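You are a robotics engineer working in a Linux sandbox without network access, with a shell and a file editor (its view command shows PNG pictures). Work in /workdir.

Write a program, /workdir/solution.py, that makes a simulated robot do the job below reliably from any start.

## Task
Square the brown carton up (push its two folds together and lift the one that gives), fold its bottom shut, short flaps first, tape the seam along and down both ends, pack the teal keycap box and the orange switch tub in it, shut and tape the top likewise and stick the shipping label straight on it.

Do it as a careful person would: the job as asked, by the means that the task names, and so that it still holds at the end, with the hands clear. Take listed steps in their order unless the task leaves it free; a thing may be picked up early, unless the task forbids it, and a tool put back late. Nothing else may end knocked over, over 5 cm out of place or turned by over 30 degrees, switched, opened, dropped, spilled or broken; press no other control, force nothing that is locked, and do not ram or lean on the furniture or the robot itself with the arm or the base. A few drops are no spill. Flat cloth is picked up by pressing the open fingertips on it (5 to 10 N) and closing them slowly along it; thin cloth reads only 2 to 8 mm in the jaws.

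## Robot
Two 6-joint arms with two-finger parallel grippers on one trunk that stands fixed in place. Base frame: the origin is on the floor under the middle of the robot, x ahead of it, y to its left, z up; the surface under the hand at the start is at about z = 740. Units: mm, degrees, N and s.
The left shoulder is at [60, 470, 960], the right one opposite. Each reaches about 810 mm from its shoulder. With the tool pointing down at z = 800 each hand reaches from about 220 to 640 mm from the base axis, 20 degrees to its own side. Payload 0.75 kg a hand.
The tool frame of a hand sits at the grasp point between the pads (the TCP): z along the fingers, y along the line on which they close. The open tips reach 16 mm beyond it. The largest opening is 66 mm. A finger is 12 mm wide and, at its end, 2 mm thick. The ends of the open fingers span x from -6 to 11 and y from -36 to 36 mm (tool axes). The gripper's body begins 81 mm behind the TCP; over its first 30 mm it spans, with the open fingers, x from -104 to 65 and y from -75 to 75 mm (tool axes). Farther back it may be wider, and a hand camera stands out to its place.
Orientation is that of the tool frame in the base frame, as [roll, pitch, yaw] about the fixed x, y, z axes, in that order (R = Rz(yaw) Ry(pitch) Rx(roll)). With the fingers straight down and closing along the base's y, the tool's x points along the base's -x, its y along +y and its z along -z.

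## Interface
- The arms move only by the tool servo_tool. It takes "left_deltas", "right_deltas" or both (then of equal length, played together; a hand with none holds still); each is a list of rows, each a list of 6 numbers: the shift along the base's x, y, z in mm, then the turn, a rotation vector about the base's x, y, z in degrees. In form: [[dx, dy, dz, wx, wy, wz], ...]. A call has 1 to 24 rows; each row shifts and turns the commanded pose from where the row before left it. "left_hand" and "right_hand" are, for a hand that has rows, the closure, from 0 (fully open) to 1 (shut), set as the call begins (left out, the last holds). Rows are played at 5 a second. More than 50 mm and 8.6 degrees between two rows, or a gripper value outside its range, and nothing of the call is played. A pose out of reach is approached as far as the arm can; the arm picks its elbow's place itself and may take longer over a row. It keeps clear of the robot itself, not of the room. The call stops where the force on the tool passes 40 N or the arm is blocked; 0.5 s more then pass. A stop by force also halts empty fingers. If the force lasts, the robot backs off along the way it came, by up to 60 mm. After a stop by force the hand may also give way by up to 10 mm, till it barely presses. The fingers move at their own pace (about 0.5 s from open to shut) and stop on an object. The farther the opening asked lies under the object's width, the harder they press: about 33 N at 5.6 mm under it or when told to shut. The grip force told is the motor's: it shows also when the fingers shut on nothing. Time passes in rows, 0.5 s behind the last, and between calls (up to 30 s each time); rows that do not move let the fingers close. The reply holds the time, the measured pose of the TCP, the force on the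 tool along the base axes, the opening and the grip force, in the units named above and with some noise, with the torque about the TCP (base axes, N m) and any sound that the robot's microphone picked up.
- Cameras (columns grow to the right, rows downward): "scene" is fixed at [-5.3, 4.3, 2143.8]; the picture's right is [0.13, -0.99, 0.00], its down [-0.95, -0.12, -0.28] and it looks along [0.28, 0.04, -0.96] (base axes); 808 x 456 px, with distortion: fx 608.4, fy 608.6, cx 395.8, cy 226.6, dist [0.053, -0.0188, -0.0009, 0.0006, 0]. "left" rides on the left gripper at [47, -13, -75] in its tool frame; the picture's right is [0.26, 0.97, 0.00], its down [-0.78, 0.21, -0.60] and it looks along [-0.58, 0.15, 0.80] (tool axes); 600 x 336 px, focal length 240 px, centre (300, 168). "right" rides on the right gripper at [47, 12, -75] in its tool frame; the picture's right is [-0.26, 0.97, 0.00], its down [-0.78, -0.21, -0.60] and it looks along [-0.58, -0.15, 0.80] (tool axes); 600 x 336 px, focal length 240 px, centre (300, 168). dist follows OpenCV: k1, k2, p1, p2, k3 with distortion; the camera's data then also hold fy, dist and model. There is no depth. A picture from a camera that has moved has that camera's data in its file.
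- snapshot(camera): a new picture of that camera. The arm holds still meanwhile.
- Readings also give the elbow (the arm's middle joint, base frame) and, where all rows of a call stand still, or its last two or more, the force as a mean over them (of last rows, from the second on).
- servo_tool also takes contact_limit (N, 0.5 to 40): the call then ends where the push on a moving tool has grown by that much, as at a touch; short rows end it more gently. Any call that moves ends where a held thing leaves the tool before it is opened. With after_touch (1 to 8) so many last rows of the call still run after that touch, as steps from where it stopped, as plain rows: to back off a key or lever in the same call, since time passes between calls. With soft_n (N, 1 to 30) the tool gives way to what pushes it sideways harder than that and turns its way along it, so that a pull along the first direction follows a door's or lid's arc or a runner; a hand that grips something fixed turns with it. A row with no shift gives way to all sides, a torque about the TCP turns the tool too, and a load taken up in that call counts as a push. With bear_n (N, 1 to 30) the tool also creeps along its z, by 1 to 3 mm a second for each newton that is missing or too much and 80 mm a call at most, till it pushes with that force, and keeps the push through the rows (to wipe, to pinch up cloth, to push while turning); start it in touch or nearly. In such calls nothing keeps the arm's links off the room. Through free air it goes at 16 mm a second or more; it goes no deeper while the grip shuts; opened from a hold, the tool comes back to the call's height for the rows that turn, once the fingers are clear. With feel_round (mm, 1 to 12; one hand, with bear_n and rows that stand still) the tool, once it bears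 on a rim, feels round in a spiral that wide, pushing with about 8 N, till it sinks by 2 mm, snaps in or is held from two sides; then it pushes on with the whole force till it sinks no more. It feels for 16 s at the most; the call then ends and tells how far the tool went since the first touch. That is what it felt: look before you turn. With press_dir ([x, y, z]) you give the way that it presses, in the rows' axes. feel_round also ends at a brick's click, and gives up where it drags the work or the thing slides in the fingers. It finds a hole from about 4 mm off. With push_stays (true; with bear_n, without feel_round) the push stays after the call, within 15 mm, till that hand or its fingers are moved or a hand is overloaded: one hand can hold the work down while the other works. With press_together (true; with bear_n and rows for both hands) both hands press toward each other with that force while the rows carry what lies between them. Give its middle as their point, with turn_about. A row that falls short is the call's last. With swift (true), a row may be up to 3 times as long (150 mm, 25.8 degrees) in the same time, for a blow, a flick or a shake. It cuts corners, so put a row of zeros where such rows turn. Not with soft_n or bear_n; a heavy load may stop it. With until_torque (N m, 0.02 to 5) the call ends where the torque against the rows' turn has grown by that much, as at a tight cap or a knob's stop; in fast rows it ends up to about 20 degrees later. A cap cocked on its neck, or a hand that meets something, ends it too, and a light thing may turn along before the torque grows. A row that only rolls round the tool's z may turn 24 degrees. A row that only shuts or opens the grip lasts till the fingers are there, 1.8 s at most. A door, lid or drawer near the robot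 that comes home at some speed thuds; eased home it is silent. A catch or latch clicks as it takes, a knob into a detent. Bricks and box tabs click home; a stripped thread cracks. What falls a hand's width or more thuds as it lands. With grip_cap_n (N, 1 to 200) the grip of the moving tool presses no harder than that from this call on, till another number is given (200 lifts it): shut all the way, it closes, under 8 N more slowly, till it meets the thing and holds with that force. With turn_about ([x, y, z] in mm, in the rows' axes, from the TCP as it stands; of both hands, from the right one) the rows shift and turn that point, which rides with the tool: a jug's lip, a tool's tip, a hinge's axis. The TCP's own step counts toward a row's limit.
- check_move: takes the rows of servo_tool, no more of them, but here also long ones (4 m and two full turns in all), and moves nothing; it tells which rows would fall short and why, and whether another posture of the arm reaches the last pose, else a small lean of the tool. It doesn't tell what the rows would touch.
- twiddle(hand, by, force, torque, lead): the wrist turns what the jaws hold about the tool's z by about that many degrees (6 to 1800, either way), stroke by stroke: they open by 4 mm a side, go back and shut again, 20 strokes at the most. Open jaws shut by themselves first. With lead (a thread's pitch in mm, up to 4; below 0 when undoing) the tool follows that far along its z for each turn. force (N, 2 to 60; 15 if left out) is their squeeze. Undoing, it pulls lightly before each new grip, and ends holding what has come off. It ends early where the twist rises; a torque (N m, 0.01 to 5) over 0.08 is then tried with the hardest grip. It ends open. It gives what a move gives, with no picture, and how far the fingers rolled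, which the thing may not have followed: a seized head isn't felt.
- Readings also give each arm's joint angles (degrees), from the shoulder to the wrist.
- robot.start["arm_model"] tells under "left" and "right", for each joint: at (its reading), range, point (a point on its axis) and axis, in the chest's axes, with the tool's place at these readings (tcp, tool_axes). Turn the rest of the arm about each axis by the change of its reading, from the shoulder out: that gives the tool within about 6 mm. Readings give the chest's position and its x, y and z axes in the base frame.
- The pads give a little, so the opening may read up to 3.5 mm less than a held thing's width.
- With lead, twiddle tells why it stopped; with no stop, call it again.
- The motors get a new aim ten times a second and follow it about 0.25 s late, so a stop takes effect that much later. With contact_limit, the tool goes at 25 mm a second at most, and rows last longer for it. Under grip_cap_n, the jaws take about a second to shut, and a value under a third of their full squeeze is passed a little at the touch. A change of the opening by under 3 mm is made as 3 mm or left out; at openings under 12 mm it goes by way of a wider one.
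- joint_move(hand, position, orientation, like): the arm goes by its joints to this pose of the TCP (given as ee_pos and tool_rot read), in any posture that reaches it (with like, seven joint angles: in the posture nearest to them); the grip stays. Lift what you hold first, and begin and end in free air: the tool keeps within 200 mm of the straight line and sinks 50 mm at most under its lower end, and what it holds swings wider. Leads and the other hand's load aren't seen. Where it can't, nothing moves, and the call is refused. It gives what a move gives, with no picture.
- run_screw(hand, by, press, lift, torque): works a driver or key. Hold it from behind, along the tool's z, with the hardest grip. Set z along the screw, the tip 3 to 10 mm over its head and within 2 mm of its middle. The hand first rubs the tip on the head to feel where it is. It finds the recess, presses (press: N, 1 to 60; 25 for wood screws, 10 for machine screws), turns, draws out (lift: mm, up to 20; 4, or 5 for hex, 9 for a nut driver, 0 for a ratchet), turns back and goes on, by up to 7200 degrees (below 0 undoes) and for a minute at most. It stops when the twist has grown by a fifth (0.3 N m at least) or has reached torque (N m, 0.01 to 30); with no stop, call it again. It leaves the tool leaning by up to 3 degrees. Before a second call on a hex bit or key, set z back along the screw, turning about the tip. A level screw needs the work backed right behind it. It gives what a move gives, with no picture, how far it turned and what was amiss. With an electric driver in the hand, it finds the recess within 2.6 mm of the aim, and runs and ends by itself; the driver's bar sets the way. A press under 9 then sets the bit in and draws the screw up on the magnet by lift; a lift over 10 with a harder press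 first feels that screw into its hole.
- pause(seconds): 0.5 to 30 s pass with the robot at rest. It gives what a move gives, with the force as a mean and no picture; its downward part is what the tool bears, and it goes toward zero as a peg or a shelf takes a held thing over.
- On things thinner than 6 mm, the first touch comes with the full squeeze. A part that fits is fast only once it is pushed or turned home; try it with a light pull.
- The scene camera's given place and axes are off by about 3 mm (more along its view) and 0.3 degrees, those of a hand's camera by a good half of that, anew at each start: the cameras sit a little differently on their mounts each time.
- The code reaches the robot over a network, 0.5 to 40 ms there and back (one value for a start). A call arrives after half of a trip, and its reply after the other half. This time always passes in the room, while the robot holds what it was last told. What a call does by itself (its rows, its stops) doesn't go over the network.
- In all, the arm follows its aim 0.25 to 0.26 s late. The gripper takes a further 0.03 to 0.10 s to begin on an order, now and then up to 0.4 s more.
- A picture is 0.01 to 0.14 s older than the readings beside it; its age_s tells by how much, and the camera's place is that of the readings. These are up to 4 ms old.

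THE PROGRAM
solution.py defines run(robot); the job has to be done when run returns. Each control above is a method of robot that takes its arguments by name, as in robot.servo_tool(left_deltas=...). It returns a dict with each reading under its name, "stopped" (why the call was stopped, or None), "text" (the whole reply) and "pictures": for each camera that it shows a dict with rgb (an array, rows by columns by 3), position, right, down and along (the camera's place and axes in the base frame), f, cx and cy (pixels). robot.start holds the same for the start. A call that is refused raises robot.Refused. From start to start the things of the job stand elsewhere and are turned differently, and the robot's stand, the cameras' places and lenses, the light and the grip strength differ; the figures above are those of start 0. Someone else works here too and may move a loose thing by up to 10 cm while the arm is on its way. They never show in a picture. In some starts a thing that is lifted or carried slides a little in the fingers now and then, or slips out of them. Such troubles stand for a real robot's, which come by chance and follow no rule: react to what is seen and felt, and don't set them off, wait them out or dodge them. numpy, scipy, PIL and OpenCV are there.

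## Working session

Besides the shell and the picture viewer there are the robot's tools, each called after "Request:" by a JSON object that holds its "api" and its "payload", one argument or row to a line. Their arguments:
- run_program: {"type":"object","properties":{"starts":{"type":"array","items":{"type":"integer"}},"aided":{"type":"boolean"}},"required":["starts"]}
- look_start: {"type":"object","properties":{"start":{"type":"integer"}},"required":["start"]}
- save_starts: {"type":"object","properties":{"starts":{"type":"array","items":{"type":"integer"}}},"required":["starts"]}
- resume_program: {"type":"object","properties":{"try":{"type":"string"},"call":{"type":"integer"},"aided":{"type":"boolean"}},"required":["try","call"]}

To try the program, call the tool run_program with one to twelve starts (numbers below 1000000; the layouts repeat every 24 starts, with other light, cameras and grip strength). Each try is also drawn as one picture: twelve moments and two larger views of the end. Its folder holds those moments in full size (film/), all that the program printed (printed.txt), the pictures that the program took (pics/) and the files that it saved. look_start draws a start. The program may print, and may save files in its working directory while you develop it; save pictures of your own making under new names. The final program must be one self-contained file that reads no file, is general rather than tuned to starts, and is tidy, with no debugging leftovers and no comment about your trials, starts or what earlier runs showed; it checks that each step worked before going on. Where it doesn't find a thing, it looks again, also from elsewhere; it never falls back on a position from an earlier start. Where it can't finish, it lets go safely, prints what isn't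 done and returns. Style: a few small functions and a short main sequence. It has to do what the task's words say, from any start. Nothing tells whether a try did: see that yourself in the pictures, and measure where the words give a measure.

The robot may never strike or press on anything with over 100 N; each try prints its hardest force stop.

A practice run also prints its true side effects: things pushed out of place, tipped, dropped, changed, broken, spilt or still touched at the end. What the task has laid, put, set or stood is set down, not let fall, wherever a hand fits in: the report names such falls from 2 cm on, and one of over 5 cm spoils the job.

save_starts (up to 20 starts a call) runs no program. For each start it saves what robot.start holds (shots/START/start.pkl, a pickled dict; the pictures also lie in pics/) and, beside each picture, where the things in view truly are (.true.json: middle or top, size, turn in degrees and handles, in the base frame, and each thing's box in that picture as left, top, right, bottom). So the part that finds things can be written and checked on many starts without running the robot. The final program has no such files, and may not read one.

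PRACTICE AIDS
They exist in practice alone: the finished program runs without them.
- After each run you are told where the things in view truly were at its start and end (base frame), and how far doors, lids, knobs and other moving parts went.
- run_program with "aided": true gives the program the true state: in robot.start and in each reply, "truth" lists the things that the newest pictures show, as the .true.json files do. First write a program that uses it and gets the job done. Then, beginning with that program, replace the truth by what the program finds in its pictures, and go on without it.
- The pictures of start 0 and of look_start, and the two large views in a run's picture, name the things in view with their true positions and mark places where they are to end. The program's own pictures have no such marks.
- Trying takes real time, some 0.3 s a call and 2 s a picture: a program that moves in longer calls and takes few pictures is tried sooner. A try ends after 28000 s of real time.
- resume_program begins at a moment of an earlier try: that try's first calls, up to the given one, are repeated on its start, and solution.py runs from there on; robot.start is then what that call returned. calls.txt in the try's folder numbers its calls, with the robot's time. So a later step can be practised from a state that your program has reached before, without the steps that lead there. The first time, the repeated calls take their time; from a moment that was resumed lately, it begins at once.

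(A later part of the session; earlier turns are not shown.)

```bash
cd /workdir; ls; wc s2/*.py; cat s2/f_job.py
```

```text
an.py
ba0.pkl
ba0.py
ba1.py
ba13.pkl
ba3.pkl
boxfit.py
cal
dry.py
ed.py
ex
fr.py
fr2.py
fr3.py
getlay.py
kin.py
lay
lay.py
lc.sh
lg.sh
lib0.py
m0.npy
m13.npy
m3.npy
mk.sh
mont.py
off.py
pics
post.sh
runs
s2
s2_072
sh.py
shots
solution.py
src
start0
t1.py
t2.py
t3.py
t4.py
t5.py
t6.py
t7.py
t8.py
t9.py
t_blk.py
t_cal.py
t_col.py
t_d.py
t_f.py
t_g.py
t_h.py
t_k.py
t_l.py
t_o.py
t_pack.py
t_s.py
t_turn.py
t_v.py
v
   176    687   4932 s2/a_geom.py
   176    954   8428 s2/b_arm.py
   148    986   7310 s2/c_plan.py
   183   1140   8815 s2/d_cam.py
   321   2326  17467 s2/e_see.py
   598   3648  29532 s2/f_job.py
   378   2307  18181 s2/g_tape.py
    26     56    672 s2/h_main.py
   135   1297  10306 s2/z_dev.py
  2141  13401 105643 total


# ---------------------------------------------------------------- helpers of the steps

def hand(point, along, closing, tip=TIP):
    return tip_at(vec(*point), aim(along, closing), tip)


def pushing(frame, T, *force):
    """A goal from a pose and a force that are both given in a frame."""
    return frame @ T, frame[:3, :3] @ vec(*force)


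def together(goals):
    """Paths for some arms, from a list of their joint goals."""
    return {arm: [goal[arm] for goal in goals] for arm in goals[0]}


def poses_of(goals):
    return {arm: goal[0] for arm, goal in goals.items()}


def withdraw(rig):
    """Let go of whatever the hands pinch or press, and draw them back. What they carry is lifted."""
    for arm in rig.arms:
        back = UP if len(arm.held) else -arm.pose[:3, 2]
        ways = back, unit(UP + back), UP, unit(shoulder(arm.side) + 400 * UP - origin(arm.pose))
        away = [T for T in (shifted(arm.pose, way * 70) for way in ways) if room(arm.joints(T)) > 0]
        if arm.opening > 1.5 and not len(arm.held):
            rig.grip({arm: min(arm.opening + 20, OPEN)})
        rig.move({arm: (away + [arm.target])[0]}, step=12)


def persist(rig, step, *arguments, tries=4):
    """Do a step; where it goes wrong, draw back, look at the carton and do it anew."""
    for attempt in range(1, tries + 1):
        try:
            if attempt > 1 and rig.carton and FLAT not in rig.places:
                observe(rig, skew=12)
            return step(rig, *arguments)
        except Failed as trouble:
            trouble_note(step, trouble)  # DEV
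            withdraw(rig)
            if attempt == tries:
                raise
            print(f"{trouble}: trying again")


def site_scores(rig, sites, needs, cost, but=()):
    """For some frames, how well the worst need is met there. A need has choices of poses in that frame."""
    score = -cost
    for arm, choices, details in needs:
        hopeful = score > -60
        best = margins(rig, arm, sites[hopeful, None, None] @ choices, but=but, **details).max(1)
        score[hopeful] = np.minimum(score[hopeful], best - cost[hopeful])
    site_note(rig, sites, score, cost, needs, but)  # DEV
    return score


def better_site(rig, scores_at, here, *ranges):
    """The best of all sites in some ranges of x, y and yaw; None if the present place is about as good."""
    sites = np.r_[[here], level(*combinations(*ranges))]
    scores = scores_at(rig, sites)
    return sites[scores.argmax()] if scores[0] < scores.max() - 5 else None


def remoteness(sites, x, y, yaw, per_degree):
    return norm(vec(origin(sites)[:, 0] - x, origin(sites)[:, 1] - y, per_degree * wrap(yaw_of(sites) - yaw))) / 25


def footprint_gaps(rig, frames, half_length, half_width, but=(), height=15):
    """How far a rectangle keeps from everything but the table's top, at each of some frames."""
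    outline = dashed(rectangle(-half_length, half_length, -half_width, half_width, height))[::2, 0]
    return distances(apply(frames, outline), surroundings(rig, but)[1:]).min(-1)


# ---------------------------------------------------------------- carrying the keycap box and the tub

HOVER = 125
WIDTHS = {KEYCAPS: 48, TUB: 51}
GRASPS = {KEYCAPS: [tip_at(vec(x, 0, 15), rot_z(turn) @ rot_y(180 + tilt))
                    for x in (-15, 0, 15) for turn in (0, 180) for tilt in (-20, -10, 0, 10, 20)],
          TUB: [pose((0, 0, 50), rot_z(turn) @ rot_y(180 + tilt)) for turn in range(0, 360, 30) for tilt in (-20, -10, 0, 10)]}
SHAPES = {KEYCAPS: [(x, 0, 16, 26) for x in (-45, -15, 15, 45)], TUB: [(0, 0, 20, 30), (0, 0, 42, 30)]}


def in_tool(grasp, spheres):
    return np.c_[apply(inverse(grasp), np.array(spheres)[:, :3]), np.array(spheres)[:, 3]]


def approach(rig, arm, name, plan):
    """Hover over a thing until it shows where the plan has it. plan makes a list of poses that begins with the grasp."""
    for _ in range(4):
        expected = rig.places[name]
        poses = plan(expected)
        found = locate(rig, name, views_from(rig, {arm: raised(poses[0], HOVER)}))
        period = {KEYCAPS: 180, TUB: 1e-3}.get(name, 360)
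        turn = wrap(yaw_of(found) - yaw_of(expected), period)
        rig.places[name] = found = pose(origin(found), rot_z(yaw_of(expected) + turn))
        if norm(origin(found) - origin(expected)) < 15 and abs(turn) < 10 and norm(origin(arm.pose) - origin(poses[0])) < 140:
            return [found @ inverse(expected) @ poses[0], *poses[1:]]
    raise Failed(f"the {name} does not stay in one place")


def check_grip(arm, name, width):
    if abs(arm.opening - width) > 6:
        arm.hold()
        raise Failed(f"the {name} is not in the fingers")


def carry(rig, arm, name, goals, entry=60 * UP, spare=15):
    """Pick a thing up and set it down at the best of some poses, to which it comes from a given offset."""
    around, grasps = rig.carton.blocks() if rig.carton else [], np.array(GRASPS[name])
    puts = np.array(goals) @ grasps[:, None]
    scores = margins(rig, arm, np.stack([puts, raised(puts, 45), shifted(puts, entry)], 2), [around] * 3, WIDTHS[name] + spare, [name])

    def plan(place):
        picks = np.stack([raised(place @ grasps, up) for up in (0, HOVER)], 1)
        both = np.minimum(margins(rig, arm, picks, [around], OPEN, [name]), scores.max(1))
        best = pick_best(arm, both)
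        return picks[best, 0], puts[best, scores[best].argmax()]

    pick, put = approach(rig, arm, name, plan)
    grasp = inverse(rig.places[name]) @ pick
    rig.move({arm: raised(pick, 45)})
    rig.settle(arm)
    rig.move({arm: pick}, step=10)
    rig.grip({arm: 0})
    check_grip(arm, name, WIDTHS[name])
    arm.hold(in_tool(grasp, SHAPES[name]))
    place = rig.places.pop(name)
    try:
        rig.move({arm: raised(pick, 50)}, step=15)
        travel(rig, {arm: shifted(put, entry)})
        rig.settle(arm)
        rig.follow({arm: [raised(put, 45), raised(put, 22)]}, step=15)
        rig.settle(arm)
        check_grip(arm, name, WIDTHS[name])
        rig.move({arm: put}, step=6)
        place = put @ inverse(grasp)
    finally:
        arm.hold()
        rig.places[name] = place
    rig.grip({arm: min(WIDTHS[name] + spare, OPEN)})
    rig.follow({arm: [raised(put, 45), shifted(put, entry)]}, step=15)


def free_spots(rig, name, xs, ys, wish, arms):
    """Poses for a thing near a wished place, on the bare table or on the flat carton, within reach of some arms."""
    spots = level(*combinations(xs, ys, range(0, 180, 30)))
    half = vec(*THINGS[name].boxes[0][1][:2])
    things = [block(T, (-75, -65, -9), (100, 65, 9)) for T in rig.places.values()]
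    clutter = rig.clutter[(distances(rig.clutter, things) > 0) & (rig.clutter[:, 1] < ys[-1] + 120)][::3]
    bare = (np.abs(apply(inverse(spots), clutter)[..., :2]) - half).max(-1).min(-1)
    on_flat = (np.abs(apply(inverse(rig.places.get(FLAT, np.eye(4))), origin(spots))[:, :2]) < (175, 115) - half[0]).all(1)
    gap = np.where(on_flat, np.minimum(footprint_gaps(rig, spots, *half, [name, FLAT]), 55), footprint_gaps(rig, spots, *half, [name]))
    stretch = sum(np.maximum(norm((origin(spots) - shoulder(arm.side))[:, :2]) - 570, 0) for arm in arms)
    best = (np.minimum(np.minimum(bare, 25), gap - 45) - norm(origin(spots)[:, :2] - wish) / 8 - stretch).argmax()
    return [spots[best] @ pose((0, 0, 9 * on_flat[best]), rot_z(turn)) for turn in range(0, 360, 180 if name == KEYCAPS else 45)]


def set_aside(rig, name):
    """Move a thing to the right of where the carton is handled, by way of the left hand if need be."""
    picks = np.stack([raised(rig.places[name] @ np.array(GRASPS[name]), up) for up in (0, HOVER)], 1)
    if margins(rig, rig.right, picks, (), OPEN, [name]).max() < 3:
        spots = free_spots(rig, name, np.arange(rig.edge + 40, 520, 20), range(-140, 100, 20), (380, -20), rig.arms)
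        carry(rig, rig.left, name, spots)
        park(rig, rig.left)
    wish = (rig.edge + 130, -330) if name == KEYCAPS else (rig.edge + 260, -330)
    carry(rig, rig.right, name, free_spots(rig, name, np.arange(rig.edge + 40, 620, 20), range(-440, -230, 20), wish, [rig.right]))


# ---------------------------------------------------------------- squaring the carton up

PAD = vec(2.5, -33, 16)  # the end of one finger of the open hand
FRONT_WALL = pose((-75, 0, 0))  # the middle of the wall that stays on the table, in the flat carton's frame
CLAMP_SPINS = vec(0, 180, -30, 30, 150, 210)


def fold_poses(gap, heights=(3, 6), angle=0):
    """The left hand as a stop at one fold and a right finger at the other, which is lifted by an angle."""
    late, tilt, radius = max(0, angle - 30) / 60, 25 + angle / 4, gap + np.interp(angle, (9, 16, 45, 90), (149, 147, 145, 146))
    return (hand((-107 - gap, 0, heights[0]), (sin(tilt), 0, -cos(tilt)), (-1, 0, 0)),
            hand((105 + radius * cos(angle), 0, radius * sin(angle) + heights[1] * (1 - late)),
                 (-sin(20 - 13 * late), .55 * late, -cos(20 - 13 * late)), (-1, 0, 0), PAD))


def wedge_pose(angle):
    """The left hand as it bends a short bottom flap into the lying carton."""
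    way = 5 + angle / 4.5
    return hand((-105 + 52 * sin(angle) - 7 * cos(angle), -45 - 52 * cos(angle) - 7 * sin(angle), 45),
                (cos(way) * sin(60), sin(way) * sin(60), -cos(60)), (-1, 0, 0))


def clamp_pose(side, gap, spin, lying=False):
    """An open hand against a short wall, in a frame in the middle of the carton, which leans to the right as it lies."""
    tilt = 10 * (lying and side > 0)
    return hand((-side * (105 + gap), 0, 0), (side * cos(tilt), 0, -sin(tilt)), rot_x(spin) @ UP)


def standing_way(wall, skew=10):
    """Frames of the carton's middle from lying to standing."""
    lying = wall @ pose((90 * sin(skew), -10, 92))
    standing = shifted(lying, (10, 0, 39)) @ pose(axes=rot_x(-90))
    return [lying, *(raised(lying, 120) @ pose(axes=rot_x(-15 * k)) for k in range(7)), raised(standing, 15), raised(standing, -2)]


def clamp_choices(side, way):
    stations = (1, 45), (0, 45), (0, 0), (3, 0), (5, 0), (-1, 0), (-1, 40), (-3, 50)
    return np.array([[way[i] @ clamp_pose(side, gap, spin, i == 0) for i, gap in stations] for spin in CLAMP_SPINS])


def squaring_scores(rig, sites):
    needs = [(rig.left, FRONT_WALL @ np.array([[fold_poses(16, (12, 0))[0], wedge_pose(0), wedge_pose(90)]]), {}),
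             (rig.right, FRONT_WALL @ np.array([[fold_poses(16, (0, 12))[1], fold_poses(0, angle=90)[1]]]), {"opening": OPEN})]
    needs += [(arm, clamp_choices(arm.side, standing_way(FRONT_WALL)), {"opening": OPEN}) for arm in rig.arms]
    cramped = np.maximum(12 - np.minimum(footprint_gaps(rig, sites, 181, 120, [FLAT]), origin(sites)[:, 0] - rig.edge - 90), 0)
    return site_scores(rig, sites, needs, cramped + remoteness(sites, 380, 110, -100, 7), [FLAT])


PRESS_POINTS = vec(*combinations((-160, -80, 15, 90, 160), (-95, 0, 95)), 9)  # on the flat carton


def press_pose(arm, points):
    """The shut hand on level things, leaning a little so that it reaches both near and far."""
    x, y, _ = np.moveaxis(points - shoulder(arm.side), -1, 0)
    lean = np.interp(np.hypot(x, y), (250, 600), (8, -12))
    return tip_at(points, rot_z(bearing(x, y)) @ rot_y(lean) @ rot_z(-bearing(x, y)) @ rot_y(180))


def press_pairs(rig, frames, spare=0):
    """For poses of the flat carton: with which pairs of points under the left and right hands it can be turned."""
    points = np.float32(apply(frames, PRESS_POINTS))
    left, right = ((np.abs(norm((points - shoulder(arm.side))[..., :2]) - 440) < 195 - spare) & (points[..., 0] > rig.edge + 8 + spare)
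                   for arm in rig.arms)
    return (left[..., :, None] & right[..., None, :] & (points[..., :, None, 1] - points[..., None, :, 1] > 120 + spare)
            & (norm(PRESS_POINTS[:, None] - PRESS_POINTS) > 230))


def sliding_way(rig, start, goal):
    """Poses through which the flat carton can slide to a goal without touching anything."""
    start, goal = (np.r_[origin(T)[:2], yaw_of(T)] for T in (start, goal))
    start[2] = goal[2] + wrap(start[2] - goal[2])
    states = vec(*np.meshgrid(goal[0] + 15 * np.arange(-6, 20), goal[1] + 15 * np.arange(-14, 26),
                              np.linspace(goal[2], start[2], int(abs(start[2] - goal[2]) / 9) + 2), indexing="ij"))
    frames, moves = level(*np.moveaxis(states, -1, 0)), list(itertools.product((-1, 0, 1), repeat=3))
    clear = np.minimum(footprint_gaps(rig, frames, 181, 120, [FLAT]), states[..., 0] - rig.edge - 50)
    pairs = np.packbits(press_pairs(rig, frames, 12).reshape(*clear.shape, -1), -1)
    tolls = [(1 + np.maximum(20 - clear, 0) ** 2 / 30) * (norm(move) or 1e6)
             + 500 * abs(move[2]) * ~(pairs & np.roll(pairs, np.negative(move), (0, 1, 2))).any(-1) for move in moves]
    rest = np.full(clear.shape, 1e9)
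    rest[6, 14, 0] = 0
    for _ in range(70):
        around = np.lib.stride_tricks.sliding_window_view(np.pad(rest, 1, constant_values=1e9), clear.shape)
        ahead = around.reshape(-1, *clear.shape) + tolls
        rest = np.minimum(rest, ahead.min(0))
    cells = [np.unravel_index(norm((states - start) * (1, 1, 100)).argmin(), clear.shape)]
    while rest[cells[-1]] and len(cells) < 70:
        cells.append(tuple(np.add(cells[-1], moves[ahead[(slice(None), *cells[-1])].argmin()])))
    log('slide clearance', min(clear[cell] for cell in cells).round(), len(cells), round(rest[cells[0]]), *[np.int32(states[cell]) for cell in cells[::5]])  # DEV
    return level(*np.array([start] + [states[cell] for cell in cells[1:] or cells]).T)


def slide_flat(rig, way):
    """Slide the flat carton along the first stretch of a way: with two fingertips, or straight with one."""
    lengths = np.cumprod(press_pairs(rig, way), 0).sum(0)
    apart = norm(PRESS_POINTS[:, None] - PRESS_POINTS)
    pair = np.unravel_index((lengths * (apart + 200)).argmax(), lengths.shape)
    straight = np.sum(np.abs(yaw_of(way) - yaw_of(way[0])) < 0.01)
    if max(lengths[pair], straight) < 2:
        raise Failed("the flat carton cannot be turned where it lies")
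    if lengths[pair] >= straight:
        points = {arm: apply(way[:lengths[pair]], PRESS_POINTS[i]) for arm, i in zip(rig.arms, pair)}
    else:
        points = {rig.left: apply(way[:straight], (15, 0, 9))}
< truncated lines 348-351 >
... step=7)
    rig.follow({arm: [(b, 3 * unit(origin(b) - origin(a) + 1e-6) - 8 * UP) for a, b in zip(path, path[1:])]
                for arm, path in paths.items()}, step=14, batch=12)
    rig.follow({arm: [(path[-1], -8 * UP), raised(path[-1], 15), raised(path[-1], 70)] for arm, path in paths.items()})
    rig.places[FLAT] = way[len(paths[rig.left]) - 1]


def place_flat(rig):
    """Bring the flat carton to where both hands can square it up."""
    for _ in range(8):
        park(rig, rig.right)
        place = locate(rig, FLAT, views_from(rig, {rig.left: vantage(rig, rig.left, origin(rig.places[FLAT]), 400, (10, 25))}))
        site = better_site(rig, squaring_scores, place, np.arange(rig.edge + 105, 470, 15), range(40, 260, 15), (-92, -100, -108, -116))
        if site is None:
            return place
        slide_flat(rig, sliding_way(rig, place, site))
    raise Failed("the flat carton does not slide to a free place")


def push_folds(rig):
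    """Push the two folds together and lift the one that gives until the walls stand. Returns the lower wall's frame."""
    wall = place_flat(rig) @ FRONT_WALL

    def both(gap, heights, push=0, angle=0, down=0):
        return {arm: pushing(wall, T, arm.side * push, 0, -down) for arm, T in zip(rig.arms, fold_poses(gap, heights, angle))}

    def tips():
        return np.array([apply(rig.left.pose, TIP), apply(rig.right.pose, PAD)])

    def span():
        return norm(np.subtract(*tips()))

    travel(rig, poses_of(both(16, (70, 70))), {rig.left: 0, rig.right: OPEN})
    rig.move(both(16, (10, 10)))
    rig.move(both(16, (-6, -6), down=3), step=5)
    wanted = tips()[:, 2] + (3.5, 6)
    heights = wanted - TABLE
    for _ in range(8):
        rig.move(both(14, heights + 10))
        for goals in (both(6, heights), both(0, heights, 3), both(0, heights, 21)):
            rig.move(goals, step=4)
            miss = wanted - tips()[:, 2]
            log('fold miss', miss, 'span', round(span(), 1))  # DEV
            if span() < 345:
                rig.move(both(14, heights + 2), step=8)
                raise Failed("the fingers slid over the folds")
            if np.abs(miss).max() > 2.2:
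                heights = heights + miss
                break
        else:
            before = span()
            rig.move(both(0, heights, 21, 9), step=5, batch=1)
            rig.follow(together([both(0, heights, 17, 16), both(0, heights, 10, 28)]), step=10, batch=1)
            log('gain', round(before - span(), 1))  # DEV
            if 5 < before - span() < 25:
                rig.follow(together([both(0, heights, push, angle) for push, angle in ((5, 45), (3, 60), (2, 75), (2, 90))]), step=8)
                return wall
            rig.move(both(0, heights, 5), step=10)
        rig.move(both(14, heights + 2), step=6)
    raise Failed("no fold of the flat carton gives")


def wedge_open(rig, wall):
    """While the right finger holds the walls up, bend a short flap in so that they stay so."""
    left, right = rig.arms
    rig.move({right: pushing(wall, fold_poses(-6, (0, 0), 90)[1], -2, 0, -12)})
    rig.move({left: wall @ shifted(fold_poses(0, angle=90)[0], (-35, 0, 67))})
    rig.move({left: wall @ shifted(wedge_pose(0), (-30, 0, 40))}, by_joints=True)
    rig.move({left: wall @ shifted(wedge_pose(0), (-12, 0, 0))})
    rig.follow({left: [pushing(wall, wedge_pose(angle), *vec(cos(angle), sin(angle), 0) * min(3, angle / 10))
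                       for angle in range(0, 91, 15)]}, step=10, batch=6)
    rig.follow({left: [wall @ T for T in (*map(wedge_pose, (60, 30, 10)), shifted(wedge_pose(0), (-30, 0, 40)))]}, step=15)
    rig.move({right: shifted(right.pose, wall[:3, :3] @ (10, 0, 20))}, step=8)
    rig.move({right: shifted(right.pose, wall[:3, :3] @ (40, 0, 50))})


def square_up(rig):
    rig.carton = None
    wall = push_folds(rig)
    wedge_open(rig, wall)
    rig.carton = LyingCarton(wall, UPSIDE_DOWN, 11, (30, 0, 0, 0))
    observe(rig, skew=15)
    del rig.places[FLAT]


def stand_up(rig):
    """Take the lying carton between both hands and stand it bottom up."""
    carton = rig.carton
    if not isinstance(carton, LyingCarton):
        return
    lying, *_, standing = way = standing_way(raised(carton.frame, -carton.top), carton.skew)
    spins = {arm: CLAMP_SPINS[best_of(rig, arm, clamp_choices(arm.side, way), (), OPEN, cost=6 * np.abs(sin(CLAMP_SPINS)))]
             for arm in rig.arms}

    def both(frame, gap, push=0):
        return {arm: pushing(frame, clamp_pose(arm.side, gap, spins[arm], frame is lying), arm.side * push, 0, 0) for arm in rig.arms}

    travel(rig, poses_of(both(way[1], 45)), OPEN)
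    rig.move(both(lying, 45))
    rig.follow(together([both(lying, 0), both(lying, 0, 9)]), step=8)
    rig.carton = Carton(standing @ pose((0, 0, -17), rot_x(90) @ rot_z(180)), UPSIDE_DOWN, carton.skew, carton.flaps)
    rig.follow(together([both(frame, 0, 9) for frame in way[1:-1]]), step=15, turn=6, batch=12)
    rig.follow(together([both(standing, 0, 9), both(raised(standing, 2), 6)]), step=5)
    rig.follow(together([both(raised(standing, 5), 40), both(way[-3], 50)]), step=15)
    try:
        observe(rig, skew=15)
    except Failed:
        rig.carton = carton
        raise


# ---------------------------------------------------------------- folding the flaps

def sprung(angle):
    """The angle to which a flap springs back from an angle that it was creased to."""
    return np.sign(angle) * np.clip(0.6 * abs(angle) - 7, 0, 70)


def push_along(rig, paths):
    """Lead hands along their paths a little at a time, and give up where they are held back."""
    for first in range(0, len(next(iter(paths.values()))), 2):
        rig.follow({arm: path[first:first + 2] for arm, path in paths.items()}, step=10)
        if max(norm(origin(arm.pose) - origin(arm.target)) for arm in paths) > 21:
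            raise Failed("a flap is stuck")


class Stroke:
    """A plan for a fingertip that pushes a flap to an angle.

    holds are choices for the hand's pose about that fingertip, and way is the push in the flap's frame."""
    opening = 0

    def __init__(self, rig, arm, carton, flap, end, holds, way, obstacles):
        self.arm, self.carton, self.flap, self.holds, self.way = arm, carton, flap, holds, way
        self.begin, self.end = min(carton.flaps[flap], 50), end
        choices = [self.spot(angle) for angle in np.linspace(self.begin, end, 4)] + [self.start(), self.release()[-1]]
        self.holds = holds[best_of(rig, arm, np.stack(choices, 1), [obstacles] * 5, self.opening)]

    def spot(self, angle, off=0, up=0):
        point = self.touch(angle) - (off * np.sign(self.way[0]), 0, 0)
        return shifted(self.holds, apply(self.carton.flap(self.flap, angle), point) + up * UP)

    def start(self):
        return self.spot(self.begin, 20, 50)

    def bend(self):
        return [(self.spot(angle), self.carton.flap(self.flap, angle)[:3, :3] @ self.way * min(1, i / 4))
                for i, angle in enumerate(np.linspace(self.begin, self.end, 10))]

    def release(self):
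        angles = np.linspace(self.end, sprung(self.end), 4)[1:]
        return [self.spot(angle, 6 if self.end > 100 else 20) for angle in angles] + [self.spot(angles[-1], 20, 50)]


class Tucking(Stroke):
    """Folds a short flap deep into the carton. It pushes near the corner that sticks out, which squares the carton."""

    def __init__(self, rig, arm, flap):
        self.aside = np.clip(rig.carton.skew / 8, -1, 1)
        carton = Carton(rig.carton.frame, rig.carton.top, 0, rig.carton.flaps)
        other_half = block(carton.flap(flap, 0), (-400, -300, 0), (-107, 90, 400))
        super().__init__(rig, arm, carton, flap, 142, tip_at(0, leaning(10, 20, 28, 36)), vec(-4, -2.5 * self.aside, 0),
                         carton.blocks((1, 3, 5, 7)) + [other_half])

    def touch(self, angle):
        return vec(4 + max(0, 45 - angle) / 4, 42 * self.aside, 48 + max(0, 60 - angle) / 6)


class Spreading(Stroke):
    """Bends a long flap outward."""

    def __init__(self, rig, arm, flap):
        other_half = block(rig.carton.flap(flap, 0), (-400, -300, 0), (-68, 300, 400))
        super().__init__(rig, arm, rig.carton, flap, -85, tip_at(0, leaning(10, 20, 28)), vec(4, 0, 0),
                         rig.carton.blocks((0, 2, 4, 6)) + [other_half])

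    def touch(self, angle):
        return vec(-4, 0, 56)


class Shutting(Stroke):
    """Folds a long flap in with the inner finger of the open hand. The outer one ends beside the wall, as a stop."""
    opening = OPEN

    def __init__(self, rig, arm, end, obstacles=()):
        super().__init__(rig, arm, rig.carton, LEFT if arm is rig.left else RIGHT, end, straddles(arm.side, rig.carton.frame),
                         vec(-5, 0, 0), list(obstacles))

    def touch(self, angle):
        return vec(3 + max(0, -angle) / 3, -30 * self.arm.side, 56)


def straddles(side, frame):
    """Poses of an open hand about its inner fingertip, with the outer one lower and farther from the carton's middle."""
    return np.array([tip_at(0, frame[:3, :3] @ rot_x(-20 * side) @ aim(-UP, (0, side * spin, 0)) @ rot_y(lean), PAD * (1, spin, 1))
                     for spin in (1, -1) for lean in range(-30, 31, 10)])


def push_flaps(rig, strokes):
    """Push flaps at once, each with its hand, and let them spring back."""
    travel(rig, {stroke.arm: stroke.start() for stroke in strokes}, strokes[0].opening)
    rig.move({stroke.arm: stroke.spot(stroke.begin, 18) for stroke in strokes})
    push_along(rig, {stroke.arm: stroke.bend() for stroke in strokes})
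    let_spring(rig, strokes)


def let_spring(rig, strokes):
    rig.wait()
    rig.follow({stroke.arm: stroke.release() for stroke in strokes}, step=14)
    for stroke in strokes:
        rig.carton.flaps[stroke.flap] = sprung(stroke.end)


SLANT = 58


def pinch_pose(carton, angle, spin, back=0, inward=0):
    """The right hand round the near end of the left long flap."""
    return carton.flap(LEFT, angle) @ hand((-inward, 56 + back * sin(SLANT), 10 + back * cos(SLANT)), (0, -sin(SLANT), -cos(SLANT)), (spin, 0, 0))


def pinch_choices(carton):
    return np.array([[pinch_pose(carton, angle, spin, back) for angle, back in ((-10, 0), (44, 0), (44, 100))] for spin in (1, -1)])


def lead_long_flap(rig):
    """The short flaps stand up enough to block the long ones: hold them down and lead the left long flap over them.

    Returns the pose to which the right hand, which holds that flap, can withdraw."""
    (left, right), carton = rig.arms, rig.carton
    spin, first = (1, -1)[best_of(rig, right, pinch_choices(carton))], np.clip(carton.flaps[LEFT], -15, 20)

    def on_short(axes, angle, off=4, up=0):
        return tip_at(apply(carton.flap(FAR, angle), (off, -12, 50)) + (up - 2) * UP, axes)

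    leaned = Carton(carton.frame, carton.top, carton.skew, (90, 44, 90, carton.flaps[RIGHT]))
    axes = best_axes(rig, left, lambda axes: [on_short(axes, 95), on_short(axes, 60, 15, 50)],
                     [leaned.blocks((1, 5, 7)) + hand_blocks(pinch_pose(carton, 44, spin))], (10, 20, 28))
    above = pinch_pose(carton, first, spin, inward=5)
    travel(rig, {left: on_short(axes, 60, 15, 50), right: raised(above, 90)}, {left: 0, right: 56})
    rig.settle(right)
    push_along(rig, {left: [on_short(axes, 60, 15), on_short(axes, 80), (on_short(axes, 97), -1.5 * UP)],
                     right: [raised(above, 40), raised(above, 15), pinch_pose(carton, first, spin)]})
    rig.move({right: pinch_pose(carton, 22, spin)})
    rig.grip({right: 0})
    if right.opening < 1.5:
        raise Failed("the long flap is not between the fingers")
    rig.follow({right: [pinch_pose(carton, angle, spin) for angle in (30, 37, 44)]}, step=10, turn=4, batch=3)
    rig.move({left: on_short(axes, 90, up=100)})
    carton.flaps[LEFT] = 44
    return [pinch_pose(carton, 44, spin, back, -9) for back in (0, 100)]


def crease_long_flaps(rig):
    """Press the long flaps flat in turn; the first hand keeps the short flaps down and the carton in place for the second."""
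    left, right = rig.arms
    leaving = lead_long_flap(rig) if rig.carton.flaps[LEFT] < 38 else []
    strokes = [Shutting(rig, left, 97, arm_blocks(right)), Shutting(rig, right, 97)]
    for stroke in strokes:
        travel(rig, {stroke.arm: stroke.start()}, OPEN)
        rig.move({stroke.arm: stroke.spot(stroke.begin, 18)})
        if leaving:
            rig.move({left: stroke.spot(stroke.begin)}, step=6)
            rig.move({right: leaving.pop(0)}, step=3, grips={right: 38})
            rig.move({right: leaving.pop()}, step=12)
        push_along(rig, {stroke.arm: stroke.bend()})
    let_spring(rig, strokes)
    rig.carton.flaps[[FAR, NEAR]] = 88


def tuck_short_flaps(rig):
    for _ in range(3):
        if rig.carton.flaps[[FAR, NEAR]].min() > 64 and abs(rig.carton.skew) < 7:
            return
        push_flaps(rig, [Tucking(rig, rig.left, FAR), Tucking(rig, rig.right, NEAR)])
        rig.carton.skew /= 3
        observe(rig, skew=15)
    raise Failed("the short flaps do not stay folded")


def fold_long_flaps(rig):
    """Crease both long flaps so that they lean far over the short ones."""
    for _ in range(5):
        lowest = rig.carton.flaps[[LEFT, RIGHT]].min()
        if lowest > 35:
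            return
        swivel(rig)
        if lowest < -18:
            push_flaps(rig, [Shutting(rig, arm, 8) for arm in rig.arms])
        else:
            crease_long_flaps(rig)
        observe(rig)
    raise Failed("the long flaps do not fold over the short ones")


def swivel(rig):
    """Draw the open carton by a long flap to where it can be taped."""
    arm = rig.left
    for _ in range(5):
        carton = rig.carton
        site = better_site(rig, taping_scores, raised(carton.frame, -carton.top),
                           np.arange(max(rig.edge + 100, 320), 440, 12), range(-40, 150, 15), range(15, 46, 4))
        if site is None:
            return
        off = difference(carton.frame, raised(site, carton.top))
        way = stepped(carton.frame, off * np.linspace(0, 1, 5)[:, None]) @ inverse(carton.frame)
        which = RIGHT if carton.flaps[LEFT] > 25 else LEFT
        flap = carton.flap(which, carton.flaps[which])
        pinches = [flap @ pose((0, 0, FLAP - 35), rot_x(tilt) @ aim(-UP, (spin, 0, 0))) for spin in (1, -1) for tilt in (-20, 0, 20)]
        choices = [[pinch @ pose((0, 0, -70)), *(way @ pinch), way[-1] @ pinch @ pose((0, 0, -70))] for pinch in pinches]
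        above, *path, away = best_poses(rig, arm, choices, (), 40)
        travel(rig, {arm: above}, 40)
        rig.move({arm: path[0]}, step=15)
        rig.grip({arm: 0})
        rig.follow({arm: path[1:]}, step=12)
        rig.grip({arm: 30})
        rig.move({arm: away})
        rig.carton = Carton(site, carton.top, carton.skew, carton.flaps)
        observe(rig, skew=abs(carton.skew) + 5)
    raise Failed("the carton does not go where it is to be taped")
```

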